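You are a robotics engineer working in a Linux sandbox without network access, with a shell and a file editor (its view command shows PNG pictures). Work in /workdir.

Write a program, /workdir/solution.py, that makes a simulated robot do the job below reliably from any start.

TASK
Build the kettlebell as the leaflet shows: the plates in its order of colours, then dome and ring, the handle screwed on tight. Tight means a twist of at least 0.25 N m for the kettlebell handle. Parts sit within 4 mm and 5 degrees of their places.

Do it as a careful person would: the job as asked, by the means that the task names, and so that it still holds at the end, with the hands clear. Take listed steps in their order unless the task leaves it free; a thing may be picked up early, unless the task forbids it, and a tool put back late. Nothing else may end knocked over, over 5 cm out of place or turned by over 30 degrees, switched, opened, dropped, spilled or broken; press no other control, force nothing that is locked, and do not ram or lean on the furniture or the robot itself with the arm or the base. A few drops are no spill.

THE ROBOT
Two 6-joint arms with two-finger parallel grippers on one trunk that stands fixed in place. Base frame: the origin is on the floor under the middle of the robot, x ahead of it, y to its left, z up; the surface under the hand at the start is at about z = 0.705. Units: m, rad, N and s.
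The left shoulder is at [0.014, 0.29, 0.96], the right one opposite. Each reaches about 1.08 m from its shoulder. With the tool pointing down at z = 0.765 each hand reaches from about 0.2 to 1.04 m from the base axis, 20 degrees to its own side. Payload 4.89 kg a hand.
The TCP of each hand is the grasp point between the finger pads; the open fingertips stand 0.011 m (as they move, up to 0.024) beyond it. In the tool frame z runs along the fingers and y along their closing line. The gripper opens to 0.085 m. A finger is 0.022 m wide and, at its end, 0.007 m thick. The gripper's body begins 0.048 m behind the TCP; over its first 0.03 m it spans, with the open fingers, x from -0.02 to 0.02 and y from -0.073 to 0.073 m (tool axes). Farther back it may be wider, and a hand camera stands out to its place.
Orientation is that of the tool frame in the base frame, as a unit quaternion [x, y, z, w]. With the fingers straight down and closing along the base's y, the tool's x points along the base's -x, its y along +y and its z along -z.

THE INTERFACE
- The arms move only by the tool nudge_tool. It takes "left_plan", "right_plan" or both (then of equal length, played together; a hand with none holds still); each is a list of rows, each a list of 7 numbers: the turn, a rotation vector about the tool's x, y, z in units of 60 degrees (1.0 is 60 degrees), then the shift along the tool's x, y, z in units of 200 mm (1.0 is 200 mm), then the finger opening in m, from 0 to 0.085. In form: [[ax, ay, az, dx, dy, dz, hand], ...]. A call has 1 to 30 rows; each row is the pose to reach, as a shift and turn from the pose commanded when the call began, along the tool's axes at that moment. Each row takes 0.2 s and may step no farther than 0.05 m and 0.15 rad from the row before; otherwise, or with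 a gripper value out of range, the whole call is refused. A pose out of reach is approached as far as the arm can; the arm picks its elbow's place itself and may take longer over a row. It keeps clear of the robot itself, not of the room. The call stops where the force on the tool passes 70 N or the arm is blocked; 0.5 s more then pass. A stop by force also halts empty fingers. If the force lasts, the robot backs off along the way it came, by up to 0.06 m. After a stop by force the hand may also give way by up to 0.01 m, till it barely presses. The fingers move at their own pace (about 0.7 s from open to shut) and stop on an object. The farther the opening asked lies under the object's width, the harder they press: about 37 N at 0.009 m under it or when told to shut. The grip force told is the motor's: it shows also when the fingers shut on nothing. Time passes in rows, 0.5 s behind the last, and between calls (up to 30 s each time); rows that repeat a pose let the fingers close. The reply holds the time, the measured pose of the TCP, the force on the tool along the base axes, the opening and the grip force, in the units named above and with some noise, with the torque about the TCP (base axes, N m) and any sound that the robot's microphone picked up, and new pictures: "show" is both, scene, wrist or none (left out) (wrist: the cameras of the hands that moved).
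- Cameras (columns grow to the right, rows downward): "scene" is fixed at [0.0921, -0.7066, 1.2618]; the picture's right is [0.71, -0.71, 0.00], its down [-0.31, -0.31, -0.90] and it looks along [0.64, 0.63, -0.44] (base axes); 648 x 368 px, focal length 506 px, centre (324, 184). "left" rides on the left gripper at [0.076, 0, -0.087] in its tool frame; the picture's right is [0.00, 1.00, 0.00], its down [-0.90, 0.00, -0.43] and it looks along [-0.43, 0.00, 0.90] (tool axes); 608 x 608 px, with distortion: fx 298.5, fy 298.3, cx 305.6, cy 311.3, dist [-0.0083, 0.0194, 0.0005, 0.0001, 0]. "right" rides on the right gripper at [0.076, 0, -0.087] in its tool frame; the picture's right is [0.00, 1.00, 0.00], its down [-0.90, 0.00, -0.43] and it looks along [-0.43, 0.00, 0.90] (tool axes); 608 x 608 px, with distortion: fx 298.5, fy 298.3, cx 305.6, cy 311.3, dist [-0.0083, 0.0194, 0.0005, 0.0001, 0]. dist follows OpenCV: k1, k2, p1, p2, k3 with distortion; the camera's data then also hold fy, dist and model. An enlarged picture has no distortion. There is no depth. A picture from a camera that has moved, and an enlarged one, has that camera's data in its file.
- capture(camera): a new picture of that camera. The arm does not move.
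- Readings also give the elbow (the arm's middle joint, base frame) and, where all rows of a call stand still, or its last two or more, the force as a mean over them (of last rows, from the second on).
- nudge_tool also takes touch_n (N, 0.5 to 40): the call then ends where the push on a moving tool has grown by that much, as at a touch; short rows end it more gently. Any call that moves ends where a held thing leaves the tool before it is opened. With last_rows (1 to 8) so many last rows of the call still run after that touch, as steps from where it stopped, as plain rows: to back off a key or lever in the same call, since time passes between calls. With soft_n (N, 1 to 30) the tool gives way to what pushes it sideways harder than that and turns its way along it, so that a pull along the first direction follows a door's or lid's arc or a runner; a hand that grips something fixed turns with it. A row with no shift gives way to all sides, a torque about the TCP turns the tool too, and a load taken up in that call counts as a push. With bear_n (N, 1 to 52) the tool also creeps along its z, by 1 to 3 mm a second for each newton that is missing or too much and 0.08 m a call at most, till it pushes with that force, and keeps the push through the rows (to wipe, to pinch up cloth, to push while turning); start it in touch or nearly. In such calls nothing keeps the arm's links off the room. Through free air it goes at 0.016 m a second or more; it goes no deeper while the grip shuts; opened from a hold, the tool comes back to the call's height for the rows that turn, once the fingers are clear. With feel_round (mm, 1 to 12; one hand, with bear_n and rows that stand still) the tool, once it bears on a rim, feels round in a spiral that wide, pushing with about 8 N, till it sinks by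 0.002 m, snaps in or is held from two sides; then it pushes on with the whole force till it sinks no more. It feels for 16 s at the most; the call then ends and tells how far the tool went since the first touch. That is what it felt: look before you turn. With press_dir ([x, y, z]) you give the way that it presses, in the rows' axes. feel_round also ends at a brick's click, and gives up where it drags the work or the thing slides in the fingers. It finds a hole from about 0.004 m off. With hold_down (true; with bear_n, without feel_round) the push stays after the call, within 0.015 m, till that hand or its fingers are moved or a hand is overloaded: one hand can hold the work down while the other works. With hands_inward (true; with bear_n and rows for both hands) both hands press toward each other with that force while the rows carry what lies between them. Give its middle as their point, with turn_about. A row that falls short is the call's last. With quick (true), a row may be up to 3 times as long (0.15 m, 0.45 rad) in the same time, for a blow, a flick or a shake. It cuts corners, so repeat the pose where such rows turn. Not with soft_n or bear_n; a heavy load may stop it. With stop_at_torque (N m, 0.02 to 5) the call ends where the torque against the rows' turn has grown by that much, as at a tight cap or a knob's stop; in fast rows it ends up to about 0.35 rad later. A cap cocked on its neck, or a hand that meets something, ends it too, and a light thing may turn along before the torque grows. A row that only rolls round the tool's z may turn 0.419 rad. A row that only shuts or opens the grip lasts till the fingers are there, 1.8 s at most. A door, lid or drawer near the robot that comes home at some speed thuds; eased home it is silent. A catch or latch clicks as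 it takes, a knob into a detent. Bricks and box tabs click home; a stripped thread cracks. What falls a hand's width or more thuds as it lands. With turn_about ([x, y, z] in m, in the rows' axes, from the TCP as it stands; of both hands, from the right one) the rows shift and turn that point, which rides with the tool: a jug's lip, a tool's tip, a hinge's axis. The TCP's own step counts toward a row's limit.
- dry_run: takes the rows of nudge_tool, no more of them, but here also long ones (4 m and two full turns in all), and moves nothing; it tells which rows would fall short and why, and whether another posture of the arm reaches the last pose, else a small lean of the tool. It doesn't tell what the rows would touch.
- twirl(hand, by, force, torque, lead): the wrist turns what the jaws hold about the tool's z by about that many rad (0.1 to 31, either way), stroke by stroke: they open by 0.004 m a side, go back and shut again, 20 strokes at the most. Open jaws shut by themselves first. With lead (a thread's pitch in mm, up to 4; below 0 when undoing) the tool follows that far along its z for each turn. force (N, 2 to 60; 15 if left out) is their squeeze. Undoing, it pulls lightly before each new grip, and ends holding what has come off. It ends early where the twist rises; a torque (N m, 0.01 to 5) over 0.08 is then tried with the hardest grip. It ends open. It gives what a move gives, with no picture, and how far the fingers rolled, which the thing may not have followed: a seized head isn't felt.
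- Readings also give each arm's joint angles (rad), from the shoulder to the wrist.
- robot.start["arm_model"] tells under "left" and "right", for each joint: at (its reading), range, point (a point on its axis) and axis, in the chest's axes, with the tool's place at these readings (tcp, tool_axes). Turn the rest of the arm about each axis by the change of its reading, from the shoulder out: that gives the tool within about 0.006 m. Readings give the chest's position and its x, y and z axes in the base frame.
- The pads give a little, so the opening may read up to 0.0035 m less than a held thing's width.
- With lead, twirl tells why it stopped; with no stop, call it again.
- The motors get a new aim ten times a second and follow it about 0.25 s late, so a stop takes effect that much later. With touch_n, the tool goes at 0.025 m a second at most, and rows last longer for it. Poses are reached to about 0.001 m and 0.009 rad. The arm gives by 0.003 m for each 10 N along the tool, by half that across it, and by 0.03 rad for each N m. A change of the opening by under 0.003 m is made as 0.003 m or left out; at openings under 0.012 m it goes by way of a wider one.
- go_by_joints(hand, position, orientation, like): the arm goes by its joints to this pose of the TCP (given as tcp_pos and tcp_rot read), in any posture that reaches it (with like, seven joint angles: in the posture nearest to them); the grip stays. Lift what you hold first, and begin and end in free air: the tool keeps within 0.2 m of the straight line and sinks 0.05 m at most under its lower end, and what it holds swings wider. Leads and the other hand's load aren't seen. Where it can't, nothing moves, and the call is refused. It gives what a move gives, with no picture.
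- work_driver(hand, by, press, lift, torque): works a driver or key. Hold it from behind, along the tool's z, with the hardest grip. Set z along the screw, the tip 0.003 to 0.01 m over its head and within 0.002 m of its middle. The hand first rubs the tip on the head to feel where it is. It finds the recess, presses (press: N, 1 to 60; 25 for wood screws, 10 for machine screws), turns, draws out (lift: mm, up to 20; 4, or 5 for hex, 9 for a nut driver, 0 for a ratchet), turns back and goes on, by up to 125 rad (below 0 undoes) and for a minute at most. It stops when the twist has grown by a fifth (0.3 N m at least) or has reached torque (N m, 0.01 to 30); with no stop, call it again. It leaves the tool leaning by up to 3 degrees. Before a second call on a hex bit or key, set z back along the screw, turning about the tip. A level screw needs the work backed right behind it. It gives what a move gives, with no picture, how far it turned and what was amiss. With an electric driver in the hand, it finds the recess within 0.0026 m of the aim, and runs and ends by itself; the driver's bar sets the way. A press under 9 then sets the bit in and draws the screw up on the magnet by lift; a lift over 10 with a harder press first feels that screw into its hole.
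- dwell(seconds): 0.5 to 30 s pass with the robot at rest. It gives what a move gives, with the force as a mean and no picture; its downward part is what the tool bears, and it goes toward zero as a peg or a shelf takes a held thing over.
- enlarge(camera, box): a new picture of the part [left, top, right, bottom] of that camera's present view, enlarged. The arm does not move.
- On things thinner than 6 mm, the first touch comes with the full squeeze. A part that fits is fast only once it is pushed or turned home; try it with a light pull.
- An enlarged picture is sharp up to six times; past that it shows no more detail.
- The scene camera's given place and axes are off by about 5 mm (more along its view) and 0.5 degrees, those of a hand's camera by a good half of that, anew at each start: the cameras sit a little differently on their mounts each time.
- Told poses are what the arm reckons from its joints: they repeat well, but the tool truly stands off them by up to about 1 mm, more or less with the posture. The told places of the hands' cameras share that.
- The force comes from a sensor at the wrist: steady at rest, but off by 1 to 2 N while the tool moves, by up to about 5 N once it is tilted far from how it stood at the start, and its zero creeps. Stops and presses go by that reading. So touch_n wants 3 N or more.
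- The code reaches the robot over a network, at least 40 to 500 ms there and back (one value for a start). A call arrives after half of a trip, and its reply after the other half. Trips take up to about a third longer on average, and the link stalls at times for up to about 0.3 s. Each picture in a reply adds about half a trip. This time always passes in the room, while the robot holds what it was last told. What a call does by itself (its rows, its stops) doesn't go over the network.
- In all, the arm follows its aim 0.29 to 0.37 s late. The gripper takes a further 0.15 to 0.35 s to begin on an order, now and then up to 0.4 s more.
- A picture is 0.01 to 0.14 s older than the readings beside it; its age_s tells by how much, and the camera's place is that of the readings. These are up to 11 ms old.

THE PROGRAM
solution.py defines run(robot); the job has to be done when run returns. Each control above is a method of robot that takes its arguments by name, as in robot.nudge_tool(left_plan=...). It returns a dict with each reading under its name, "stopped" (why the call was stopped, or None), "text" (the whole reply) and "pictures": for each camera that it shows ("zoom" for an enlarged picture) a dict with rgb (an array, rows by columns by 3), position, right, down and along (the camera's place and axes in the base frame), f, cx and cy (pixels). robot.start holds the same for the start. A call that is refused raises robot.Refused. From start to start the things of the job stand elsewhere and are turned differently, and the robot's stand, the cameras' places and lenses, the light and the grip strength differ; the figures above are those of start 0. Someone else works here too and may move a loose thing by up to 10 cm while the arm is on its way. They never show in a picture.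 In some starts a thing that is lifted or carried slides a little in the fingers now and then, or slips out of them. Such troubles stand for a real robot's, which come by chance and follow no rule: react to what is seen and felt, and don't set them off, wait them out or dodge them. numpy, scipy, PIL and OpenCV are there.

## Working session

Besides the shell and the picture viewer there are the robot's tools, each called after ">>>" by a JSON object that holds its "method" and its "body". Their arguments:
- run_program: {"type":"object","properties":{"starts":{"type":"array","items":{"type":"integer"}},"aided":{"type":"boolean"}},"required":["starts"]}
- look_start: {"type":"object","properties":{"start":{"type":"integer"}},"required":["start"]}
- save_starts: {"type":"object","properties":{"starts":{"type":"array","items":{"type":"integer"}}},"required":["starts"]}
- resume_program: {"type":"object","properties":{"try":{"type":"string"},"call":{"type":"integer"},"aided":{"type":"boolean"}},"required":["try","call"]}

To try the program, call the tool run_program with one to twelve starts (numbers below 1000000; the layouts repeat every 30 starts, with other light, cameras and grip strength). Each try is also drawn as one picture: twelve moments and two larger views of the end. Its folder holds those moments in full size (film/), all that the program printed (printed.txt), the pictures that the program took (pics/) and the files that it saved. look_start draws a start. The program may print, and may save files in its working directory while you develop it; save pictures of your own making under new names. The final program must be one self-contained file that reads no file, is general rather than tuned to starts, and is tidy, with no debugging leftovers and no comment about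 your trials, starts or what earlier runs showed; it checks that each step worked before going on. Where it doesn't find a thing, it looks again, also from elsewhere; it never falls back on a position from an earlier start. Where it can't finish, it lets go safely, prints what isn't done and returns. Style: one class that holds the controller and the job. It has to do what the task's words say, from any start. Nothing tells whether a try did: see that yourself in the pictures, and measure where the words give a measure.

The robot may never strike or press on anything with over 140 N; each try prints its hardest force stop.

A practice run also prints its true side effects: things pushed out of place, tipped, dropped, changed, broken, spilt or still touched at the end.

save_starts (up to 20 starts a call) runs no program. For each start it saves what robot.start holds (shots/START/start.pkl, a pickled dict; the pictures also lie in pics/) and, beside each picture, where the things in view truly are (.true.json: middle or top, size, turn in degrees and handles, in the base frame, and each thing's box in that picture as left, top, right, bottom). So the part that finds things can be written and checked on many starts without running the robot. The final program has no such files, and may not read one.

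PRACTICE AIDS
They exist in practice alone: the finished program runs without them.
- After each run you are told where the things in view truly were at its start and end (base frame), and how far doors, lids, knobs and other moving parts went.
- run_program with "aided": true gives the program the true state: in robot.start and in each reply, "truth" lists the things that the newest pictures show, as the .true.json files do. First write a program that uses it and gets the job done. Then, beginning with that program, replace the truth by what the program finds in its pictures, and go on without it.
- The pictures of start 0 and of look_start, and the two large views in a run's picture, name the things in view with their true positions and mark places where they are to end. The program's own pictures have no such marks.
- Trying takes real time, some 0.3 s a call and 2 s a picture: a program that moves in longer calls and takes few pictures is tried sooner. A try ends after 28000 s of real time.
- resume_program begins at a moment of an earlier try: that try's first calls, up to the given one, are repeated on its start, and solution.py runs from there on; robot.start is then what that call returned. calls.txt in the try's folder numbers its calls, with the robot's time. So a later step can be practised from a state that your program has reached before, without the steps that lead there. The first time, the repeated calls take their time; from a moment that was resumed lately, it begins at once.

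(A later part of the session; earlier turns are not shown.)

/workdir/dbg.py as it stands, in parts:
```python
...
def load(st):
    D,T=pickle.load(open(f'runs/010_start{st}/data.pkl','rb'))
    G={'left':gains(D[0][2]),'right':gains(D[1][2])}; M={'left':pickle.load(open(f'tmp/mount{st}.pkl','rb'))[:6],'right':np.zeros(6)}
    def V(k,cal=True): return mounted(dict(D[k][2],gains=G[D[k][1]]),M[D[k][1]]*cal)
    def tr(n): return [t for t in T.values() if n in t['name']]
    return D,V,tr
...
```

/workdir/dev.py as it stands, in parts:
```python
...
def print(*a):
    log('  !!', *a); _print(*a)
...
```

```bash
cd /workdir && sed -n 330,800p job.py
```

```text
            view = self.survey('left', x, y)
            for name in self.places:
                self.places[name] = self.spot(view, PARTS[name].shape, np.array([0.75, y, TRAY]), shun=self.rod)
            if wanted is None or self.places[wanted] is not None:
                return
        raise RuntimeError(f'the {wanted} was not found')

    # ------------------------------------------------------------ getting ready

    def turn_right_hand_forward(self):
        """Puts the right arm into the posture in which its fingers point ahead."""
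        self.travel('right', (np.array([0.48, -0.40, 1.08]), downward(0)), 1.0)
        self.state.update(self.robot.go_by_joints(
            hand='right', position=[0.55, -0.3, 1.0], like=[0, 0, 0, 2.0, 0.4, -1.57, 0],
            orientation=Rotation.from_matrix(forward(0, 0)).as_quat().tolist()))
        check(self.pose('right')[1][0, 2] > 0.95, 'the right hand does not point ahead')

    def read_leaflet(self):
        """Reads the plates' colours from the part shown in the corner of each of the steps 2 to 8."""
        turns = [propped(a) for a in np.radians(np.arange(-35, 36, 5))]
        for y in (0.3, 0.12, 0.45):
            self.travel('left', self.aimed('left', np.array([0.62, y, 1.2]), [1.05, y, 0.85], -UP), 1.0)
            view = self.look('left')
            _, place, R = search(view, LEAFLET, np.array([1.0, y, TABLE]), (0.25, 0.5), turns, band=0.01)[0]
            x, quality, _ = fit([(view, LEAFLET)], lambda p: (propped(*p[3:]), p[:3]),
                                [*place, np.arctan2(-R[0, 1], R[1, 1]), 0.52], [0.02] * 3 + [0.1] * 2, 0.02, 0.004)
            R = propped(*x[3:])
            view = self.look('left', x[:3] + R[:, 2] * SHEET[1] / 2, 0.25)

            def patch(across, down, half):
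                a, b = np.meshgrid(np.linspace(-half, half, 25), np.linspace(-half, half, 25))
                points = np.stack([0 * a, (0.5 - across) * SHEET[0] + a, (1 - down) * SHEET[1] + b], -1)
                uv = project(view, points @ R.T + x[:3])
                return np.nan_to_num([sample(view['rgb'][..., c].astype(float), uv).ravel() for c in range(3)])

            paper = np.median(patch(0.5, 0.5, 0.13), axis=1, keepdims=True) + 1
            order = [colour_of(patch(0.188 + 0.191 * (k % 5), 0.133 + 0.287 * (k // 5), 0.01) / paper, RADII)
                     for k in range(1, 8)]
            if quality > 0.4 and all(order):
                self.order = order
                print('The leaflet shows:', ', '.join(order))
                return
        raise RuntimeError('the leaflet could not be read')

    def crowding(self, spot, margin):
        """By how much a foot at that spot would be out of a hand's reach or too near other things."""
        lacks = [apart(spot, LEFT_BASE) - LEFT_REACH + margin / 2, RIGHT_NEAREST + 0.11 + margin - spot[0]]
        for plate in self.rack:
            lacks += [0.128 + margin - offset(plate, spot)[1], plate.centre[0] - 0.15 + margin - spot[0]]
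        lacks += [(0.16 if name == 'handle' else 0.12) + margin - apart(spot, x)
                  for name, x in self.places.items() if x is not None]
        return max(lacks + [0])

    def make_room(self):
        """Shifts the foot by its rod, by as little as will do, if the hands could not work round it."""
        if self.crowding(self.rod, 0) == 0:
            return
        steps = np.arange(-0.2, 0.2, 0.004)
        goal = min((self.rod + [x, y, 0] for x in steps for y in steps),
                   key=lambda spot: 10 * self.crowding(spot, 0.024) + apart(spot, self.rod))
        R, z = forward(0), np.clip(self.height + 0.025, 0.79, 0.893)
        self.opening['right'] = 0.04
        self.travel('right', (at(self.rod, 0.93) - 0.17 * heading(0), R), 0.95)
        place, quality = self.top_seen(self.look('right'), 0.015)
        if quality < 0.3:
            self.find_stack('right')
            raise RuntimeError('the foot is not where it was seen')
        grip, goal = at((place + self.rod) / 2, z), at(goal, z)
        self.ease('right', (grip - 0.09 * R[:, 2], R), (grip, R), touch=6)
        self.grasp('right', ROD_WIDTH, 'rod')
        self.go('right', (grip + 0.008 * UP, R), (goal + 0.008 * UP, R), (goal, R), step=0.005)
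        check(self.holds('right', ROD_WIDTH), 'the rod slipped out')
        self.rod = at(goal, 0)
        self.set_fingers('right', 0.04)
        self.ease('right', (goal - 0.06 * heading(0), R))
        self.go('right', (goal - 0.13 * heading(0), R), (at(goal, 0.95) - 0.15 * heading(0), R))

    def calibrate(self, hand, sights, free):
        """Fits the camera's mount, and the foot's place within free, to outlines of the foot and the rod's tip."""
        found = []
        for view, shape in sights:
            start = search(view, shape, at(self.rod, TABLE), (0.012, 0.012), band=0.001)[0][1]
            _, quality, (edge,) = fit([(view, shape)], lambda x: (LEVEL, x), start, [0.005] * 3,
                                      0.004 if shape is FOOT else 0.0012, 0.0008)
            found += [edge] if quality > 0.25 else []
        self.confirm(len(found) >= 0.75 * len(sights), FOOT, self.rod, 'foot')

        def errors(x):
            return [misfit(f, LEVEL, at(x[6:], TABLE), mounted(f['view'], x[:6])) for f in found]

        guess, spread = np.append(np.zeros(6), self.rod[:2]), np.array([0.003] * 3 + [0.005] * 3 + [free] * 2)
        x = guess
        for tolerance in (0.003, 0.0005):
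            x = least_squares(lambda y: np.append(0.2 * softened(found, np.concatenate(errors(y)) / tolerance),
                                                  (y - guess) / spread), x, x_scale=spread).x
        check(max(np.median(abs(e)) for e in errors(x)) < 0.002, 'the views of the foot do not agree')
        self.mount[hand], self.rod = x[:6], at(x[6:], 0)

    def set_up(self):
        """Finds the foot and learns from it how both hand cameras really sit."""
        self.survey_rack()
        self.find_stack()
        self.survey_parts()
        self.make_room()
        self.park_right()
        sights = []
        for yaw, off, z in ((-1.9, 0, 1.04), (1.2, 0, 1.04), (2.1, 0.55, 1.06), (np.pi / 2, 0.17, 1.13)):
            self.travel('left', self.over_rod(yaw, off, z), 0.95)
            view = self.look('left', at(self.rod, FOOT_TOP), 0.075)
            self.confirm(search(view, FOOT, at(self.rod, TABLE), (0.016, 0.016))[0][0] > 0.6, FOOT, self.rod, 'foot')
            sights += [(view, FOOT), (view, TIP)]
        self.calibrate('left', sights, 0.02)
        sights = []
        for eye, side, off in (([-0.28, -0.05, 1.04], UP, 0.1), ([-0.19, 0.05, 0.93], [0, 1, 0], 0.3),
                               ([-0.18, 0.0, 0.92], UP, 0.45)):
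            self.travel('right', self.aimed('right', self.rod + eye, at(self.rod, FOOT_TOP), side, off), 0.8)
            sights.append((self.look('right', at(self.rod, FOOT_TOP), 0.085), FOOT))
        self.calibrate('right', sights, 0.0002)
        self.survey_rack()

    # ------------------------------------------------------------ plates

    def choose_plate(self, colour):
        """A plate of that colour, by choice one without bigger neighbours, and how near its middle the TCP may go."""
        for x, y in ((0.58, -0.27), (0.55, -0.15), (0.55, -0.38)):
            if not any(p.colour == colour for p in self.rack):
                self.survey_rack(x, y)

        def depth(plate):
            return max([RADII[p.colour] - 0.014 for p in self.rack if apart(p.centre, plate.centre) < 0.06] + [0.05])

        plates = [p for p in self.rack if p.colour == colour]
        check(plates, f'no {colour} plate was found')
        plate = min(plates, key=lambda p: (depth(p), p.centre[1]))
        return plate, depth(plate)

    def take_plate(self, colour):
        """Pinches a plate from the front and lifts it out of the rack; after a fault the rack is surveyed anew."""
        plate, self.depth = self.choose_plate(colour)
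        others, self.rack = [p for p in self.rack if p is not plate], []
        R = forward(plate.yaw)
        self.opening['right'] = 0.025
        self.travel('right', (at(plate.centre - 0.15 * R[:, 2], 0.9), R), 0.94)
        self.ease('right', (plate.centre - 0.125 * R[:, 2], R))

        def place(x):
            return on_edge(plate.yaw), plate.centre + x[0] * heading(plate.yaw) + x[1] * R[:, 1]

        x, quality, _ = fit([(self.look('right', plate.centre, 0.1), PLATES[colour])], place, [0, 0], [0.003, 0.02],
                            0.016, 0.002)
        check(quality > 0.5, f'the {colour} plate is not where it was seen')
        grip = place(x)[1] - self.depth * R[:, 2]
        if self.move('right', (grip - 0.05 * R[:, 2], R), (grip, R), step=0.02, touch_n=7):
            check(apart(self.pose('right')[0], grip) < 0.006, 'something is in the way of the fingers')
            grip = self.pose('right')[0] - 0.0015 * R[:, 2]
            self.go('right', (grip, R))
        self.grasp('right', THICK, 'plate')
        self.taken_at['right'] = grip, R
        self.go('right', (grip + 0.05 * UP, R), step=0.015)
        self.go('right', (at(grip, 0.96), R))
        check(self.holds('right', THICK), 'the plate slipped out')
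        self.rack = others

    def centre_plate(self, colour):
        """Steers the held plate's middle over the rod, as the left camera sees it; gives the TCP's place for that."""
        self.go('right', *[(at(self.rod, z) - self.depth * heading(0), FLAT) for z in (0.935, 0.922)])
        for _ in range(6):
            p = self.pose('right')[0]
            view = self.look('left', at(self.rod, p[2]), 0.11)
            start = search(view, PLATES[colour], at(self.rod, p[2]), (0.06, 0.06), band=0.003)[0][1]
            found, quality, _ = fit([(view, PLATES[colour])], lambda x: (LEVEL, x), start, [0.005] * 3, 0.005, 0.001)
            check(quality > 0.35 and self.holds('right', THICK), 'the held plate is not seen over the rod')
            error = at(self.rod - found, 0)
            if np.linalg.norm(error) < 0.0008:
                return p + error
            self.go('right', (p + error, FLAT))
        return self.pose('right')[0]

    def lower_on_rod(self, hand, pose, entry, touch):
        """Lowers the held part to the pose, giving way sideways; feels for the hole if it lands above entry."""
        goal, R = pose
        for _ in range(4):
            before = np.array(self.state[hand + '_force'])
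            if not self.move(hand, (goal, R), step=0.02, touch_n=touch):
                return
            p = self.pose(hand)[0]
            if p[2] > entry:
                self.play(hand, [STILL] * 2, bear_n=8, feel_round=6, press_dir=(-UP @ R).tolist())
                p = self.pose(hand)[0]
                check(p[2] < entry, 'the hole did not meet the rod')
            elif p[2] < goal[2] + 0.006:
                return
            goal = at(p + 0.00015 * (self.state[hand + '_force'] - before), goal[2])
        raise RuntimeError('the part jams on the rod')

    def add_plate(self, colour):
        """Threads a plate on the rod and lets it go as low as the lower finger allows."""
        if not self.holds('right', THICK):
            self.make_room()
            self.take_plate(colour)
        y = min(self.pose('right')[0][1], self.rod[1] - 0.15)
        self.go('right', (np.array([self.rod[0] - self.depth, y, 0.95]), FLAT))
        self.watch_rod()
        p = self.centre_plate(colour)
        self.go('right', (at(p, 0.916), FLAT))
        z = max(0.772, self.height + 0.031)
        self.lower_on_rod('right', (at(p, z), FLAT), ROD_TOP + 0.004, 10)
        check(self.tip_seen(self.view_rod('left', z, 0.085)) is not None, 'the rod is not through the plate')
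        self.set_fingers('right', 0.024)
        self.go('right', self.shifted('right', -0.07 * heading(0)), step=0.01)
        self.go('right', self.lifted('right', 0.94))

    # ------------------------------------------------------------ dome, ring and handle

    def grip_yaw(self, name):
        """The left hand's yaw for that part: across the handle's bar, or else farthest from the other things."""
        place, part = self.places[name], PARTS[name]
        if part.shape is HANDLE:
            return place[2] % np.pi - np.pi
        things = [lathe('', *[(0.075, z) for z in np.arange(TABLE, self.height, 0.02)])['cloud'] + self.rod]
        for other, x in self.places.items():
            if other != name and x is not None:
                R, t = standing(TRAY)(x)
                things.append(PARTS[other].shape.get('cloud', HANDLE['spine']) @ R.T + t)
        fingers = [(0, side * (part.opening / 2 + 0.008), z) for side in (-1, 1) for z in (0.015, -0.01)]
        body = [(x, y, z) for x in (-0.02, 0.02) for y in np.linspace(-0.07, 0.07, 7) for z in (-0.035, -0.07)]
        hand, things = np.array(fingers + body + [(0.076, 0, -0.07), (-0.06, 0, -0.1)]), np.vstack(things)

        def merit(yaw):
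            points = hand @ downward(yaw).T + at(place, TRAY + part.rise)
            return min(np.linalg.norm(points[:, None] - things, axis=2).min(), 0.05) - 0.004 * abs(yaw)

        return max(np.radians(np.arange(-120, 121, 10)), key=merit)

    def grip_part(self, name, z):
        """Takes a closer look at the part, which stands at that height, and grips it from above."""
        place, part, R = self.places[name], PARTS[name], downward(self.grip_yaw(name))
        over = z + part.rise + 0.05
        self.opening['left'] = part.opening
        self.travel('left', (within_reach(place, max(over, 0.96)), R), 0.96)
        self.go('left', (at(place, max(over, 0.88)), R))
        if part.shape is not HANDLE:
            self.ease('left', (at(place, z + 0.1), R))
        found, quality, _ = fit([(self.look('left'), part.shape)], standing(z), place, [0.01, 0.01, 0.1], 0.008, 0.002)
        self.confirm(quality > 0.52, part.shape, place, name)
        if part.shape is HANDLE:
            R = turn(UP * (found[2] - place[2])) @ R
        grip = at(found, z + part.rise)
        self.ease('left', (grip + 0.045 * UP, R), (grip, R), touch=8)
        self.grasp('left', part.width, name)

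    def take_part(self, name):
        """Finds the dome, the ring or the handle and lifts it."""
        self.make_room()
        self.park_right()
        self.survey_parts(name)
        self.grip_part(name, TRAY)
        grip, R = self.taken_at['left'] = self.pose('left')
        self.go('left', (grip + 0.04 * UP, R), step=0.015)
        self.go('left', (within_reach(grip, 0.84 + PARTS[name].rise), R))
        check(self.holds('left', PARTS[name].width), f'the {name} slipped out')

    def held_place(self, name, view):
        """The middle of the held part's underside, and the part's lean about the fingers' closing line."""
        part, (p, R) = PARTS[name], self.pose('left')
        upright = frame(UP, np.cross(UP, R[:, 1]))

        def place(x):
            Q = upright @ turn([0, x[3], 0])
            return Q, p + upright @ x[:3] - part.rise * Q[:, 2]

        across, fine = (0.0001, 0.003) if part.shape is HANDLE else (0.001, 0.0015)
        x, quality, _ = fit([(view, shape) for shape in part.held], place, np.zeros(4), [0.005, across, 0.005, 0.05],
                            0.012, fine)
        check(quality > 0.3 and self.holds('left', part.width), f'the {name} is not seen in the hand')
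        return place(x)[1], upright[:, 1] * x[3]

    def set_on_rod(self, name, look, rest):
        """Brings the held part upright over the rod, as look() shows it, and lowers its underside to rest."""
        for _ in range(3):
            view = look()
            place, quality = self.top_seen(view)
            check(quality > 0.25 and apart(place, self.rod) < 0.005, 'the stack is not where it was seen')
            under, lean = self.held_place(name, view)
            upright = np.linalg.norm(lean) < PARTS[name].play
            righting, (p, R) = LEVEL if upright else turn(-lean), self.pose('left')
            arm, R = righting @ (p - under), righting @ R
            self.go('left', (at(self.rod, ROD_TOP + 0.008) + arm, R))
            if upright:
                break
        self.lower_on_rod('left', (at(self.rod, rest) + arm, R), ROD_TOP - 0.004 + arm[2], 6)

    def add_cap(self, name):
        """Puts the dome or the ring on the rod."""
        part = PARTS[name]
        if not self.holds('left', part.width):
            self.take_part(name)
        self.watch_rod()
        self.go('left', (at(self.rod, ROD_TOP + 0.018 + part.rise), downward(np.pi / 2)))
        self.set_on_rod(name, lambda: self.look('left'), self.height - 0.003)
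        self.set_fingers('left', part.opening)

    def add_handle(self):
        """Sets the handle on the rod's thread, as the right camera sees it from the side."""
        part, R = PARTS['handle'], downward(np.pi / 2 + 0.2)
        if not self.holds('left', part.width):
            self.watch_rod()
            self.take_part('handle')
        z = ROD_TOP + 0.024 + part.rise
        self.travel('left', (at(self.rod, z), R), z)
        self.watch_rod('right')
        self.go('left', (at(self.rod, z), R))
        self.set_on_rod('handle', lambda: self.view_rod('right', 0.95, 0.13), self.height + 0.002)
        self.top = (HANDLE, self.height + 0.003)

    def twist(self, angle, step, **options):
        """Turns the left hand clockwise about the rod."""
        p, R = self.pose('left')
        n = int(angle / step) + 1
        rows = [(-UP @ R * angle * k / n, np.zeros(3)) for k in range(1, n + 1)]
        return self.play('left', rows, turn_about=((at(self.rod, p[2]) - p) @ R).tolist(), **options)

    def run_down(self):
        """Turns the handle by half turns till it resists."""
        part = PARTS['handle']
        for _ in range(14):
            angle = np.clip(self.state['left_joint angles'][-1] + 2.55, 0.2, 4.1)
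            stopped = self.twist(angle, 0.14, bear_n=6, stop_at_torque=0.2)
            check(self.holds('left', part.width), 'the handle left the fingers')
            if stopped:
                return
            self.set_fingers('left', part.opening)
            yaw, grip = yaw_of(self.pose('left')[1]), at(self.rod, self.top[1] + part.rise)
            self.go('left', *[(grip + 0.046 * UP, downward(yaw + a)) for a in (0, np.pi / 2, np.pi)])
            self.ease('left', (grip, downward(yaw + np.pi)))
            self.grasp('left', part.width, 'handle')
        raise RuntimeError('the handle turns without end')

    def tighten(self):
        """Turns on in small steps till the wrist feels the twist hold at rest."""
        for _ in range(20):
            self.twist(0.03, 0.02)
            self.state.update(self.robot.dwell(seconds=0.6))
            self.torque = self.state['left_moment'][2]
            if self.torque > TIGHT:
                return

    def screw_handle(self):
        part = PARTS['handle']
        if not self.holds('left', part.width):
            self.places['handle'] = self.find_stack()
            self.grip_part('handle', self.top[1])
            self.rod = at(self.pose('left')[0], 0)
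        try:
            self.run_down()
            self.tighten()
        finally:
            self.set_fingers('left', part.opening)
            self.places['handle'] = np.append(self.rod[:2], yaw_of(self.pose('left')[1]))
        self.go('left', self.shifted('left', 0.046 * UP))

    # ------------------------------------------------------------ the job

    def seated(self, hand, shape, z, height):
        """Checks from above that the part lies on the stack, and then counts it in."""
        if self.carries(hand):
            return False
        found, quality, _ = fit([(self.view_rod('left', z, 0.085), shape)], lambda x: (LEVEL, x), at(self.rod, z),
                                [0.005, 0.005, 0.02], 0.005, 0.002)
        if quality < 0.4 or apart(found, self.rod) > 0.004 or abs(found[2] - z) > 0.012:
            return False
        self.top, self.height = (shape, z), self.height + height
        return True

    def screwed_home(self):
        """Checks that the handle took the twist and, from the side, that it sits on the ring."""
        if self.torque < 0.8 * TIGHT:
            return False
        view = self.view_rod('right', 0.93, 0.11)
        (z, _), quality, _ = fit([(view, HANDLE), (view, NECK)], lambda x: (turn(UP * x[1]), at(self.rod, x[0])),
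                                 [self.height, self.places['handle'][2]], [0.005, 0.1], 0.008, 0.003)
        return quality > 0.3 and z < self.height + 0.003

    def attempt(self, what, step, *args, done=None):
        """Runs a step till it has worked; done, if given, checks that from the outside."""
        for again in range(6):
            try:
                if again:
                    self.back_off()
                    if done and done():
                        return
                step(*args)
                check(done is None or done(), 'it does not sit in its place')
                return
            except self.faults as fault:
                print(f'Trouble with {what}: {fault}.')
        raise RuntimeError(what)

    def build(self):
        self.attempt('turning the right hand', self.turn_right_hand_forward)
        self.attempt('reading the leaflet', self.read_leaflet)
        self.attempt('finding the foot', self.set_up)
        for number, colour in enumerate(self.order, 1):
            self.attempt(f'plate {number} ({colour})', self.add_plate, colour,
                         done=lambda: self.seated('right', PLATES[colour], self.height + THICK / 2, THICK))
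        for name in ('dome', 'ring'):
            self.attempt(f'the {name}', self.add_cap, name,
                         done=lambda: self.seated('left', PARTS[name].shape, self.height, PARTS[name].height))
            del self.places[name]
        self.attempt('setting on the handle', self.add_handle)
        self.attempt('screwing the handle tight', self.screw_handle, done=self.screwed_home)

    def clear_hands(self):
        """Sets anything still carried down where it was taken from, and draws both hands back."""
        self.back_off()
        for hand, (p, R) in self.taken_at.items():
            if self.carries(hand):
                self.travel(hand, (p + 0.06 * UP, R), max(p[2] + 0.15, 0.96))
                self.move(hand, (p - 0.004 * UP, R), step=0.02, touch_n=6)
                self.set_fingers(hand, self.state[hand + '_opening'] + 0.009)
                self.back_off()
        self.park_right()
        self.travel('left', (np.array([0.52, 0.35, 1.08]), downward(0)), 1.03)

    def run(self):
        try:
            self.build()
            print(f'The kettlebell is built; its handle took a twist of {self.torque:.2f} N m.')
        except RuntimeError as step:
            print(f'Not done: {step} and all the steps after it.')
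        try:
            self.clear_hands()
        except self.faults as fault:
            print(f'The hands could not be drawn back fully: {fault}.')


def run(robot):
    KettlebellBuilder(robot).run()
```

```bash
cd /workdir && cat dev.py exp_drop.py lint.py pics.py dbg.py; cat reg.py; ls runs | tail -30; python3 - <<'E'
import pickle
s=pickle.load(open('shots/0/start.pkl','rb'))
print(s['arm_model']['left'])
print(s['arm_model']['right'])
E
```

```text
# ======== development wrapper (not part of the program) ========
import pickle, traceback, sys, functools
np.set_printoptions(precision=4, suppress=True, linewidth=200)
LOG = []
def log(*a):
    LOG.append(' '.join(str(x) for x in a))
def flush():
    open('log.txt', 'w').write('\n'.join(LOG) + '\n')
def where():
    f = sys._getframe(2); names = []
    while f:
        if 'self' in f.f_locals and f.f_code.co_name[0] != '<' and isinstance(f.f_locals['self'], KettlebellBuilder): names.append(f.f_code.co_name)
        f = f.f_back
    return '<'.join(n for n in names if n not in ('play', 'move', 'go', 'build', 'run', 'look', 'attempt'))
class Spy:
    def __init__(s, r): s.r = r; s.start = r.start; s.Refused = r.Refused; s.n = 0; s.pics = {}; s.seen = {}; s.truth = []
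    def __getattr__(s, name):
        def call(**kw):
            s.n += 1
            try: r = getattr(s.r, name)(**kw)
            except Exception as e:
                log(f'#{s.n} {name} REFUSED {e}'); raise
            if name in ('capture', 'enlarge'):
                for p in r['pictures'].values():
                    s.pics[s.n] = dict({k: v for k, v in p.items() if k != 'rgb'}, jpg=cv2.imencode('.png', p['rgb'])[1], hand=kw['camera'], truth=r.get('truth'), where=where(), pose=s.b.pose(kw['camera']), mount=s.b.mount[kw['camera']].copy(), gains=s.b.gains[kw['camera']], rod=s.b.rod)
                s.truth = r.get('truth') or []; ch = []
                for t in s.truth:
                    if any(k in t['name'] for k in ('foot', 'weight', 'dome', 'ring', 'handle', 'tray')):
                        key = (t['name'], t['size'][0]); c = np.array(t['centre'])
                        if not any(np.linalg.norm(c - o) < 0.0008 for o in s.seen.setdefault(key, [])):
                            s.seen[key].append(c); ch.append(f"{t['name'].split()[-1]}{t['size'][0] if 'weight' in t['name'] else ''}{t['centre']} y{t['yaw']:.0f} t{t.get('tilt')}")
                log(f'#{s.n} {name} {kw["camera"]} {where()}', 'TRUTH ' + '; '.join(ch) if ch else '')
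            else:
                h = 'right' if 'right_plan' in kw or kw.get('hand') == 'right' else 'left'
                R = Rotation.from_quat(r[h + '_tcp_rot']).as_matrix()
                ex = [l for l in r['text'].split('\n') if not l.startswith(('left_', 'right_', 'clock', 'chest')) and 'joints allow' not in l and l.strip()]
                log(f"#{s.n} [{r['clock']:.0f}] {h[0]} {where()} p", np.array(r[h + '_tcp_pos']), 'F', np.array(r[h + '_force']), 'M', np.array(r[h + '_moment']), 'op', r[h + '_opening'], 'q6', r[h + '_joint angles'][-1], '>> ' + ' | '.join(ex) if ex else '')
            return r
        return call
_fit = fit
def fit(*a, **k):
    r = _fit(*a, **k); log('     fit', where().split('<')[0], a[0][0][1]['tone'], r[0], f'q={r[1]:.2f}'); return r
_search = search
def search(*a, **k):
    r = _search(*a, **k); log('     search', a[1]['tone'], [(round(float(h[0]), 2), h[1][:2].round(4).tolist()) for h in r[:2]]); return r
_print = print
def print(*a):
    log('  !!', *a); _print(*a)
CK = {}
def checkpoint(name):
    f = getattr(KettlebellBuilder, name)
    @functools.wraps(f)
    def g(b, *a):
        log(f'==== {name}{a} after call {b.robot.n}; rod', b.rod, 'mounts', (b.mount['left'] * 1000).round(1), (b.mount['right'] * 1000).round(1))
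        CK[b.robot.n] = pickle.dumps({k: v for k, v in vars(b).items() if k not in ('robot', 'state', 'rig', 'faults')} | {'rig': {h: dict(v, rgb=np.zeros((608, 608, 0))) for h, v in b.rig.items()}})
        return f(b, *a)
    setattr(KettlebellBuilder, name, g)
for n in ('set_up', 'add_plate', 'add_cap', 'add_handle', 'screw_handle'): checkpoint(n)
def run(robot):
    spy = Spy(robot)
    try:
        spy.b = b = KettlebellBuilder(spy); b.run()
    except Exception:
        t = traceback.format_exc(); log(t); _print(t[-500:])
    finally:
        flush(); pickle.dump((spy.pics, CK), open('data.pkl', 'wb'))

# ---- experiment: where do released parts land
def run(robot):
    spy = Spy(robot)
    try:
        spy.b = b = KettlebellBuilder(spy)
        rng = np.random.default_rng(int(abs(robot.start['left_tcp_pos'][1]) * 1e4 + robot.start['pictures']['left']['rgb'][:50].sum()))
        b.attempt('turn', b.turn_right_hand_forward); b.attempt('foot', b.set_up)
        def state(name):
            b.back_off(); b.survey('left', 0.58, 0.2)
            t = [t for t in spy.truth if t['name'].endswith(name)]
            return t[0] if t else None
        for name in ('ring', 'dome', 'handle'):
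            for n in range(3):
                try:
                    b.take_part(name)
                except Exception as e:
                    _print(name, 'not taken:', e); b.back_off(); break
                p, R = b.pose('left'); part = PARTS[name]; u = rng.random()
                if u < 0.35:
                    h = rng.uniform(0.05, 0.13); b.go('left', (at(b.taken_at['left'][0], TRAY + part.rise + h), R)); goal = b.shifted('left', 0.1 * UP)
                else:
                    z = ROD_TOP + 0.022 + part.rise; h = z - part.rise - TRAY; q = p + (at(b.rod, z) - p) * rng.uniform(0, 0.35)
                    b.go('left', (at(p, z), R), (at(q, z), R)); goal = (at(q, z) + 0.1 * unit(at(b.rod - q, 0)), R)
                q = b.pose('left')[0]; b.opening['left'] = part.opening
                b.move('left', goal, step=0.025)
                t = state(name)
                _print(name, f'from h={h:.2f} at', q[:2], '->', t and (t['centre'], t.get('tilt'), t['yaw']))
                if not t or t.get('tilt', 0) > 20 and name != 'ring': break
        log(spy.truth)
    except Exception:
        t = traceback.format_exc(); log(t); _print(t[-500:])
    finally:
        flush(); pickle.dump((spy.pics, CK), open('data.pkl', 'wb'))
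import ast,builtins,sys
src=open('final.py').read(); t=ast.parse(src)
cls=[n for n in t.body if isinstance(n,ast.ClassDef)][0]
defs={n.name for n in cls.body if isinstance(n,ast.FunctionDef)}
attrs={n.attr for n in ast.walk(cls) if isinstance(n,ast.Attribute) and isinstance(n.value,ast.Name) and n.value.id=='self' and isinstance(n.ctx,ast.Store)}
used={n.attr for n in ast.walk(cls) if isinstance(n,ast.Attribute) and isinstance(n.value,ast.Name) and n.value.id=='self' and isinstance(n.ctx,ast.Load)}
print('undefined attrs',used-defs-attrs,'unused',(defs|attrs)-used)
stored={n.id for n in ast.walk(t) if isinstance(n,ast.Name) and isinstance(n.ctx,ast.Store)}|{n.name for n in ast.walk(t) if isinstance(n,(ast.FunctionDef,ast.ClassDef))}|{n.arg for n in ast.walk(t) if isinstance(n,ast.arg)}|{(a.asname or a.name) for n in ast.walk(t) if isinstance(n,(ast.Import,ast.ImportFrom)) for a in n.names}|{n.name for n in ast.walk(t) if isinstance(n,ast.ExceptHandler)}
loaded={n.id for n in ast.walk(t) if isinstance(n,ast.Name) and isinstance(n.ctx,ast.Load)}
print('undefined',loaded-stored-set(dir(builtins)),'unused',stored-loaded-defs)
import sys
from dbg import *
sc=float(sys.argv[1]); ims=[];lab=[]
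for a in sys.argv[2:]:
    run,ids=a.split(':')
    for n in ids.split(','):
        ns=[int(n)] if n.isdigit() else [k for k,p in rv(run,None).items() if n in p['where']]
        for k in ns: ims.append(np.ascontiguousarray(rv(run,k)['rgb'][...,::-1])); lab.append(f'{run[-7:]} #{k}')
montage(ims,min(len(ims),int(1700/(608*sc))),'tmp/a.png',sc,lab)
import pickle,time,numpy as np,cv2
from core import *
from montage import montage
np.set_printoptions(precision=4,suppress=True,linewidth=170)
def gains(pic):
    g=np.median(pic['rgb'][580:600,270:340].reshape(-1,3),0)+4; return (g.mean()/g).astype(np.float32)
def draw(found,R,t,size=400):
    out={}
    for e in found:
        k=id(e['view']['rgb'])
        if k not in out: out[k]=[cv2.resize(e['view']['rgb'][...,::-1].copy(),None,fx=2,fy=2,interpolation=cv2.INTER_CUBIC),[]]
        im,U=out[k]; uv=project(e['view'],e['points']@R.T+t); U.append(uv)
        for p,q,w in zip(uv,e['uv'],e['weight']):
            cv2.circle(im,tuple(np.round(p*2+0.5).astype(int).tolist()),1,(0,255,0),-1)
            if w>0: cv2.circle(im,tuple(np.round(q*2+0.5).astype(int).tolist()),1,(255,0,255),-1)
    res=[]
    for im,U in out.values():
        uv=np.vstack(U); lo=np.maximum((uv.min(0)*2-30).astype(int),0); hi=(uv.max(0)*2+30).astype(int)
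        c=im[lo[1]:hi[1],lo[0]:hi[0]]
        if c.size==0: c=im
        s=size/max(c.shape[:2]); res.append(cv2.resize(c,None,fx=s,fy=s,interpolation=cv2.INTER_AREA if s<1 else cv2.INTER_CUBIC))
    return res
def load(st):
    D,T=pickle.load(open(f'runs/010_start{st}/data.pkl','rb'))
    G={'left':gains(D[0][2]),'right':gains(D[1][2])}; M={'left':pickle.load(open(f'tmp/mount{st}.pkl','rb'))[:6],'right':np.zeros(6)}
    def V(k,cal=True): return mounted(dict(D[k][2],gains=G[D[k][1]]),M[D[k][1]]*cal)
    def tr(n): return [t for t in T.values() if n in t['name']]
    return D,V,tr
STS=(2,9,11,18,24,27)
def rv(run,n,cal=True):
    import glob
    run=sorted(glob.glob(f'runs/{run}'))[-1]
    if run not in _C: _C.clear(); _C[run]=pickle.load(open(run+'/data.pkl','rb'))[0]
    P=_C[run]
    if n is None: return P
    p=dict(P[n]); p['rgb']=cv2.imdecode(p['jpg'],1); return mounted(p,p['mount']*cal)
_C={}
"""replays recorded pictures at another exposure: reg.py LEVEL [kinds]"""
import sys,glob,re,pickle,numpy as np,cv2,collections
from multiprocessing import Pool
cv2.setNumThreads(1)
import final as F
from final import *
LEVEL_G=float(sys.argv[1]); KINDS=sys.argv[2].split(',') if len(sys.argv)>2 else None
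def vec(l): return np.array(re.search(r'\[(.*?)\]',l).group(1).split(),float)
def one(run):
    P,CK=pickle.load(open(run+'/data.pkl','rb')); L=open(run+'/log.txt').read().split('\n'); out=[]
    after={}; n=None; step={}; cur=''
    for l in L:
        if l.startswith('===='): cur=l.split()[1]
        if l.startswith('#'): n=int(l.split()[0][1:]); after[n]=[]; step[n]=cur
        elif n and l.startswith('     fit'): after[n].append(l)
    gain={}
    for h,key in (('left','survey<survey_parts'),('right','survey<survey_rack')):
        im=cv2.imdecode([p for p in P.values() if key in p['where']][0]['jpg'],1)[:350].reshape(-1,3).astype(float)
        wood=im[(im[:,0]>im[:,2]*1.3)&(im[:,0]>im[:,1])]; gain[h]=LEVEL_G/np.percentile(wood[:,1],75) if LEVEL_G else 1
        if LEVEL_G>150: gain[h]=max(gain[h],1)
    def V(k,g=None):
        p=dict(P[k]); p['rgb']=np.clip(cv2.imdecode(p['jpg'],1)*float(g or gain[p['hand']]),0,255).astype(np.uint8); return mounted(p,p['mount'])
    def builder(k):
        b=KettlebellBuilder.__new__(KettlebellBuilder); c=[c for c in CK if c<k]
        if c: vars(b).update(pickle.loads(CK[max(c)]))
        b.rod=P[k]['rod']; b.misses=[]; b.pose=lambda h:P[k]['pose']; b.holds=lambda *a:True; return b
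    def rec(kind,k,err,q): out.append((kind,run[5:],k,err*1000,q))
    def want(kind): return KINDS is None or kind in KINDS
    grips={}
    for k,p in P.items():
        if p['where'].startswith('grip_part') and float(after[k][0].split('q=')[1])>.52: grips.setdefault(step[k],vec(after[k][0]))
    if run.endswith('019_start512'): grips["add_cap('ring',)"]=np.array([.675,.347,0])
    seen=set()
    for k,p in P.items():
        w=p['where']; A=after.get(k,[])
        if w.startswith('centre_plate') and want('centre') and step[k] and (step[k],max(c for c in CK if c<k)) not in seen:
            seen.add((step[k],max(c for c in CK if c<k)))
            col=A[0].split()[2]; ref=vec(A[0]); v=V(k)
            if float(A[0].split('q=')[1])<.35: ref=at(p['rod'],0)
            s=search(v,PLATES[col],at(p['rod'],.922),(.06,.06),band=.003)[0]
            x,q,_=fit([(v,PLATES[col])],lambda x:(LEVEL,x),s[1],[.005]*3,.005,.001); rec('centre '+col,k,apart(x,ref),q); rec('centre-search '+col,k,apart(s[1],ref),s[0])
        if w.startswith('survey<survey_parts<take_part') and want('spot') and step[k] in grips and step[k] not in seen:
            seen.add(step[k]); name='handle' if 'handle' in step[k] else step[k].split("'")[1]
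            b=builder(k); v=V(k); v=dict(v,rgb=v['rgb'][:350]); x=b.spot(v,PARTS[name].shape,np.array([.76,.3,TRAY]),b.rod)
            hits=search(v,PARTS[name].shape,np.array([.76,.3,TRAY]),(.25,.3)) if name!='handle' else None
            m=(max([h[0] for h in hits if apart(h[1],grips[step[k]])<.015]+[0])-max(h[0] for h in hits if apart(h[1],grips[step[k]])>.03 and apart(h[1],b.rod)>.08)) if hits else 1
            rec('spot '+name,k,1 if x is None else apart(x,grips[step[k]]),m)
        if w.startswith('grip_part<take_part') and want('grip') and float(A[0].split('q=')[1])>.52:
            name='handle' if 'handle' in step[k] else step[k].split("'")[1]; ref=vec(A[0])
            x,q,_=fit([(V(k),PARTS[name].shape)],standing(TRAY),ref+[.002,-.002,.05],[.01,.01,.1],.008,.002); rec('grip '+name,k,apart(x,ref),q)
        if w.startswith('view_rod<seated') and want('seated') and A and float(A[0].split('q=')[1])>.4:
            b=builder(k); tone=A[0].split()[2]; ref=vec(A[0]); sh=PLATES.get(tone) or (RING if tone=='orange' else DOME)
            x,q,_=fit([(V(k),sh)],lambda x:(LEVEL,x),at(b.rod,b.height+(.008 if tone in PLATES else 0)),[.005,.005,.02],.005,.002); rec('seated '+tone,k,np.linalg.norm(x-ref),q)
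        if (w.startswith('view_rod<watch_rod') or 'set_on_rod' in w) and want('top') and A and 'top_seen' in A[0] and float(A[0].split('q=')[1])>.3:
            b=builder(k); v=V(k); x,q=b.top_seen(v); rec(f"top {p['hand']} {'watch' if 'watch' in w else 'set'} "+b.top[0]['tone'],k,apart(x,vec(A[0])),q)
            if len(A)>1 and 'tip_seen' in A[1]:
                t=b.tip_seen(v); rec('tip '+b.top[0]['tone'],k,1 if t is None else apart(t,vec(A[1])),1)
            if len(A)>1 and 'held_place' in A[1] and p['hand']=='left':
                name=step[k].split("'")[1]; got=[]; f0=F.fit
                def spy(*a,**kw): r=f0(*a,**kw); got.append(r); return r
                F.fit=spy
                try: b.held_place(name,v)
                except RuntimeError: pass
                F.fit=f0; rec('held '+name,k,np.linalg.norm((got[0][0]-vec(A[1]))[:2]),got[0][1])
        if w.startswith('view_rod<add_plate') and want('top'):
            b=builder(k); t=b.tip_seen(V(k)); rec('through '+step[k].split("'")[1],k,1 if t is None else apart(t,b.rod),1)
        if w.startswith('survey<survey_rack<set_up') and want('rack') and 'rack' not in seen and p['mount'].any():
            seen.add('rack'); b=builder(k); v=V(k); b.rack=[]; b.survey=lambda *a:dict(v,rgb=v['rgb'][:350]); b.survey_rack()
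            ref=pickle.loads(CK[min(c for c in CK if c>=k)])['rack']
            for r in ref: rec('rack '+r.colour,k,min([apart(r.centre,a.centre) for a in b.rack if a.colour==r.colour]+[1]),1)
            rec('rack count',k,abs(len(b.rack)-7)/100,1)
    if want('leaflet'):
        ks=[k for k,p in P.items() if p['where'].startswith('read_leaflet')][:2]; b=builder(ks[0]); it=iter(ks)
        b.travel=lambda *a:None; b.aimed=lambda *a:None; b.look=lambda *a:V(next(it)); F.print=lambda *a:None
        try: b.read_leaflet(); ok=b.order==['yellow','green','blue','red','blue','green','yellow']
        except Exception: ok=False
        rec('leaflet',ks[0],0 if ok else 1,1)
    return out
if __name__=='__main__':
    runs=[r[:-9] for r in sorted(glob.glob('runs/*/data.pkl')) if 16<=int(r[5:8])<=19]
    with Pool(2) as pool: R=sum(pool.map(one,runs),[])
    G=collections.defaultdict(list)
    for r in R: G[r[0]].append(r)
    for k in sorted(G):
        g=G[k]; e=np.array([r[3] for r in g]); q=np.array([r[4] for r in g]); w=g[e.argmax()]; m=g[q.argmin()]
        print(f'{k:26s} n{len(g):3d} err med {np.median(e):4.1f} max {e.max():6.1f} ({w[1][4:]}#{w[2]}) >6mm:{(e>6).sum():2d}  q med {np.median(q):.2f} min {q.min():.2f} ({m[1][4:]}#{m[2]})')
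017_start10
017_start12
017_start14
017_start16
017_start22
017_start4
017_start6
017_start7
017_start8
017_start9
018_start15
018_start17
019_start133
019_start19
019_start20
019_start21
019_start268
019_start28
019_start341
019_start476
019_start512
019_start659
019_start724
019_start895
024_start0
024_start1
024_start11
024_start13
024_start26
024_start6
{'at': [0.33685, 0.19635, 0.0, 1.58284, 1.78006, 1.57027, 0.3365], 'range': [[-2.96706, 2.96706], [-1.65806, 1.95477], [0.0, 0.0], [0.03491, 2.86234], [-1.15192, 4.76475], [-2.96706, 2.96706], [-3.05433, 3.05433]], 'point': [[0.06, 0.42, 0.0], [0.0144, 0.2897, 0.0], [0.0144, 0.2897, 0.0], [0.1359, 0.386, 0.4168], [0.4979, 0.2593, 0.3358], [0.456, 0.1394, 0.3358], [0.5504, 0.1063, 0.2358]], 'axis': [[0.0, 0.0, -1.0], [0.3304, 0.9438, 0.0], [0.0, 0.0, 0.0], [0.3304, 0.9438, 0.0], [-0.3304, -0.9438, 0.0], [0.9438, -0.3304, 0.0009], [-0.0007, 0.0008, 1.0]], 'slides': [False, False, False, False, False, False, False], 'tcp': [0.5505, 0.1061, 0.0938], 'tool_axes': [[-1.0, 0.0003, -0.0007], [0.0003, 1.0, -0.0008], [0.0007, -0.0008, -1.0]]}
{'at': [-0.14137, 0.13526, 0.0, 1.69716, 1.83574, 1.57394, -0.14242], 'range': [[-2.96706, 2.96706], [-1.65806, 1.95477], [0.0, 0.0], [0.03491, 2.86234], [-1.15192, 4.76475], [-2.96706, 2.96706], [-3.05433, 3.05433]], 'point': [[0.06, -0.42, 0.0], [0.0795, -0.2834, 0.0], [0.0795, -0.2834, 0.0], [0.1177, -0.4212, 0.4211], [0.4926, -0.4745, 0.3198], [0.5105, -0.3488, 0.3198], [0.6098, -0.3633, 0.2201]], 'axis': [[0.0, 0.0, 1.0], [0.141, 0.99, 0.0], [0.0, 0.0, 0.0], [0.141, 0.99, 0.0], [-0.141, -0.99, 0.0], [-0.99, 0.141, -0.0034], [0.0029, -0.0036, -1.0]], 'slides': [False, False, False, False, False, False, False], 'tcp': [0.6102, -0.3638, 0.0781], 'tool_axes': [[-1.0, -0.001, -0.0029], [-0.001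, 1.0, -0.0036], [0.0029, -0.0036, -1.0]]}
```

```bash
cd /workdir && python3 - <<'E'
import json,glob
import numpy as np
for s in range(30):
    T={}
    for f in glob.glob(f'shots/{s}/**/*.true.json',recursive=True):
        d=json.load(open(f)); d=d if isinstance(d,list) else d.get('things',d)
        for t in d: T[t['name']]=t
    o=[]
    for k in ('foot','dome','ring','handle'):
        t=[t for n,t in T.items() if n.endswith(k)]
        o.append(f"{k} {t[0]['centre'][:2]} y{t[0]['yaw']:.0f}" if t else k+' -')
    print(s,' | '.join(o))
E
grep -h "grip_part" runs/01[6-9]*/log.txt | grep "grasp" | awk '{print $NF}' | sort -n | head -20; grep -h "fall\|short" runs/01[6-9]*/log.txt | cut -c1-250 | head -20
```

```text
0 foot [0.759, -0.113] y-74 | dome [0.718, 0.283] y-78 | ring [0.718, 0.135] y-78 | handle [0.805, 0.184] y-78
1 foot [0.791, 0.108] y-106 | dome [0.763, 0.469] y-99 | ring [0.71, 0.331] y-99 | handle [0.808, 0.345] y-99
2 foot [0.685, 0.124] y-101 | dome [0.705, 0.492] y-90 | ring [0.675, 0.347] y-90 | handle [0.77, 0.377] y-90
3 foot [0.758, 0.094] y-94 | dome [0.711, 0.497] y-72 | ring [0.727, 0.35] y-72 | handle [0.808, 0.407] y-72
4 foot [0.728, -0.025] y-95 | dome [0.75, 0.327] y-93 | ring [0.713, 0.183] y-93 | handle [0.809, 0.209] y-93
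5 foot [0.854, -0.032] y-70 | dome [0.804, 0.287] y-83 | ring [0.791, 0.139] y-83 | handle [0.882, 0.18] y-83
6 foot [0.718, 0.089] y-96 | dome [0.723, 0.489] y-103 | ring [0.662, 0.354] y-103 | handle [0.761, 0.362] y-103
7 foot [0.873, 0.011] y-88 | dome [0.856, 0.368] y-105 | ring [0.789, 0.235] y-105 | handle [0.889, 0.24] y-105
8 foot [0.765, 0.09] y-87 | dome [0.789, 0.436] y-115 | ring [0.7, 0.317] y-115 | handle [0.798, 0.304] y-115
9 foot [0.794, 0.017] y-97 | dome [0.8, 0.405] y-100 | ring [0.746, 0.267] y-100 | handle [0.845, 0.28] y-100
10 foot [0.701, -0.098] y-109 | dome [0.705, 0.255] y-96 | ring [0.659, 0.114] y-96 | handle [0.756, 0.133] y-96
11 foot [0.736, 0.063] y-88 | dome [0.76, 0.388] y-101 | ring [0.702, 0.252] y-101 | handle [0.801, 0.263] y-101
12 foot [0.691, 0.079] y-75 | dome [0.685, 0.394] y-86 | ring [0.665, 0.247] y-86 | handle [0.758, 0.284] y-86
13 foot [0.683, -0.002] y-102 | dome [0.635, 0.353] y-83 | ring [0.622, 0.206] y-83 | handle [0.712, 0.247] y-83
14 foot [0.712, -0.055] y-88 | dome [0.709, 0.295] y-99 | ring [0.658, 0.156] y-99 | handle [0.756, 0.172] y-99
15 foot [0.748, -0.069] y-67 | dome [0.696, 0.31] y-86 | ring [0.675, 0.164] y-86 | handle [0.768, 0.2] y-86
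16 foot [0.849, 0.002] y-66 | dome [0.848, 0.376] y-101 | ring [0.792, 0.239] y-101 | handle [0.891, 0.251] y-101
17 foot [0.756, 0.042] y-99 | dome [0.771, 0.417] y-107 | ring [0.701, 0.287] y-107 | handle [0.8, 0.288] y-107
18 foot [0.628, 0.068] y-102 | dome [0.691, 0.414] y-109 | ring [0.615, 0.286] y-109 | handle [0.715, 0.284] y-109
19 foot [0.76, -0.098] y-70 | dome [0.714, 0.246] y-77 | ring [0.718, 0.098] y-77 | handle [0.803, 0.149] y-77
20 foot [0.801, 0.011] y-94 | dome [0.79, 0.363] y-87 | ring [0.767, 0.217] y-87 | handle [0.861, 0.252] y-87
21 foot [0.803, -0.035] y-56 | dome [0.765, 0.342] y-77 | ring [0.77, 0.194] y-77 | handle [0.855, 0.245] y-77
22 foot [0.84, 0.084] y-77 | dome [0.814, 0.404] y-85 | ring [0.798, 0.257] y-85 | handle [0.89, 0.296] y-85
23 foot [0.83, -0.062] y-66 | dome [0.811, 0.325] y-113 | ring [0.727, 0.203] y-113 | handle [0.826, 0.193] y-113
24 foot [0.745, 0.038] y-110 | dome [0.783, 0.431] y-118 | ring [0.689, 0.316] y-118 | handle [0.787, 0.299] y-118
25 foot [0.856, 0.006] y-117 | dome [0.879, 0.348] y-103 | ring [0.817, 0.214] y-103 | handle [0.916, 0.221] y-103
26 foot [0.712, -0.034] y-78 | dome [0.67, 0.339] y-68 | ring [0.697, 0.194] y-68 | handle [0.774, 0.258] y-68
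27 foot [0.72, 0.144] y-102 | dome [0.723, 0.478] y-106 | ring [0.654, 0.347] y-106 | handle [0.753, 0.349] y-106
28 foot [0.795, -0.011] y-80 | dome [0.834, 0.344] y-116 | ring [0.743, 0.227] y-116 | handle [0.842, 0.212] y-116
29 foot [0.793, -0.077] y-77 | dome [0.83, 0.363] y-113 | ring [0.746, 0.242] y-113 | handle [0.845, 0.232] y-113
-2.037
-1.936
-1.932
-1.916
-1.904
-1.902
-1.866
-1.815
-1.777
-1.738
-1.733
-1.728
-1.721
-1.716
-1.56
-1.518
-1.515
-1.499
-1.491
-1.477
#234 [451] l grip_part<take_part<add_cap p [0.8817 0.0566 0.9331] F [-0.2 -1.7  0.1] M [ 0.24 -0.03  0.02] op 0.0623 q6 0.267 >> left hand out of reach, approached as far as the arm can: row 2 (row 2: joint 3 at its end (1 is at the shoulder); short 
  !! Trouble with the ring: the left hand fell short.
#235 [452] l back_off p [0.8799 0.0574 0.9462] F [ 0.5 -1.7 -0.9] M [0.22 0.06 0.03] op 0.0623 q6 0.267 >> left hand out of reach, approached as far as the arm can: row 2 (row 2: joint 3 at its end (1 is at the shoulder); short by 0.015 m and 0.0 rad
#242 [472] l grip_part<take_part<add_cap p [0.9112 0.1265 0.9263] F [ 0.7 -0.9 -0.3] M [0.14 0.1  0.02] op 0.0623 q6 0.185 >> left hand out of reach, approached as far as the arm can: row 3 (row 3: joint 3 at its end (1 is at the shoulder); short by 
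  !! Trouble with the ring: the left hand fell short.
#243 [472] l back_off p [0.9102 0.1274 0.9409] F [ 0.1 -1.6  0.1] M [ 0.22 -0.01  0.02] op 0.0623 q6 0.183 >> left hand out of reach, approached as far as the arm can: row 2 (row 2: joint 3 at its end (1 is at the shoulder); short by 0.016 m and 0.0 
#244 [473] l travel<view_rod<seated p [0.9087 0.1281 0.9497] F [ 0.1 -1.3  0.1] M [0.16 0.02 0.01] op 0.0623 q6 0.183 >> left hand out of reach, approached as far as the arm can: row 1 (row 1: joint 3 at its end (1 is at the shoulder); short by 0.01 
  !! Trouble with the ring: the left hand fell short.
#245 [474] l back_off p [0.9069 0.1289 0.9632] F [ 0.6 -1.1 -0.2] M [0.16 0.1  0.02] op 0.0623 q6 0.182 >> left hand out of reach, approached as far as the arm can: row 2 (row 2: joint 3 at its end (1 is at the shoulder); short by 0.014 m and 0.0 rad
#252 [494] l grip_part<take_part<add_cap p [0.8819 0.0564 0.9325] F [ 0.2 -0.3 -0.2] M [0.05 0.02 0.02] op 0.0623 q6 0.267 >> left hand out of reach, approached as far as the arm can: row 2 (row 2: joint 3 at its end (1 is at the shoulder); short by 
  !! Trouble with the ring: the left hand fell short.
#253 [495] l back_off p [0.8801 0.0568 0.9472] F [ 0.3 -1.7 -0.8] M [0.23 0.04 0.  ] op 0.0623 q6 0.265 >> left hand out of reach, approached as far as the arm can: row 2 (row 2: joint 3 at its end (1 is at the shoulder); short by 0.015 m and 0.0 rad
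#260 [514] l grip_part<take_part<add_cap p [0.9106 0.1263 0.9256] F [ 0.4 -1.2 -0.5] M [0.15 0.05 0.03] op 0.0623 q6 0.188 >> left hand out of reach, approached as far as the arm can: row 3 (row 3: joint 3 at its end (1 is at the shoulder); short by 
  !! Trouble with the ring: the left hand fell short.
#261 [515] l back_off p [0.9091 0.127  0.9402] F [ 0.4 -0.9 -0.2] M [0.12 0.06 0.02] op 0.0623 q6 0.178 >> left hand out of reach, approached as far as the arm can: row 2 (row 2: joint 3 at its end (1 is at the shoulder); short by 0.016 m and 0.0 rad
#262 [516] l travel<view_rod<seated p [0.9076 0.1276 0.9499] F [-0.5 -1.  -0.4] M [ 0.12 -0.09  0.03] op 0.0623 q6 0.178 >> left hand out of reach, approached as far as the arm can: row 1 (row 1: joint 3 at its end (1 is at the shoulder); short by 0.
  !! Trouble with the ring: the left hand fell short.
#263 [517] l back_off<clear_hands p [0.9053 0.1284 0.9624] F [ 1.2 -1.3 -0.1] M [0.18 0.16 0.01] op 0.0623 q6 0.176 >> left hand out of reach, approached as far as the arm can: row 2 (row 2: joint 3 at its end (1 is at the shoulder); short by 0.014 m
#265 [519] l travel<clear_hands p [0.9041 0.1293 0.9726] F [-0.4 -1.6 -0.5] M [ 0.22 -0.04  0.03] op 0.0623 q6 0.176 >> left hand out of reach, approached as far as the arm can: row 1 (row 1: joint 3 at its end (1 is at the shoulder); short by 0.023 
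  !! The hands could not be drawn back fully: the left hand fell short.
```

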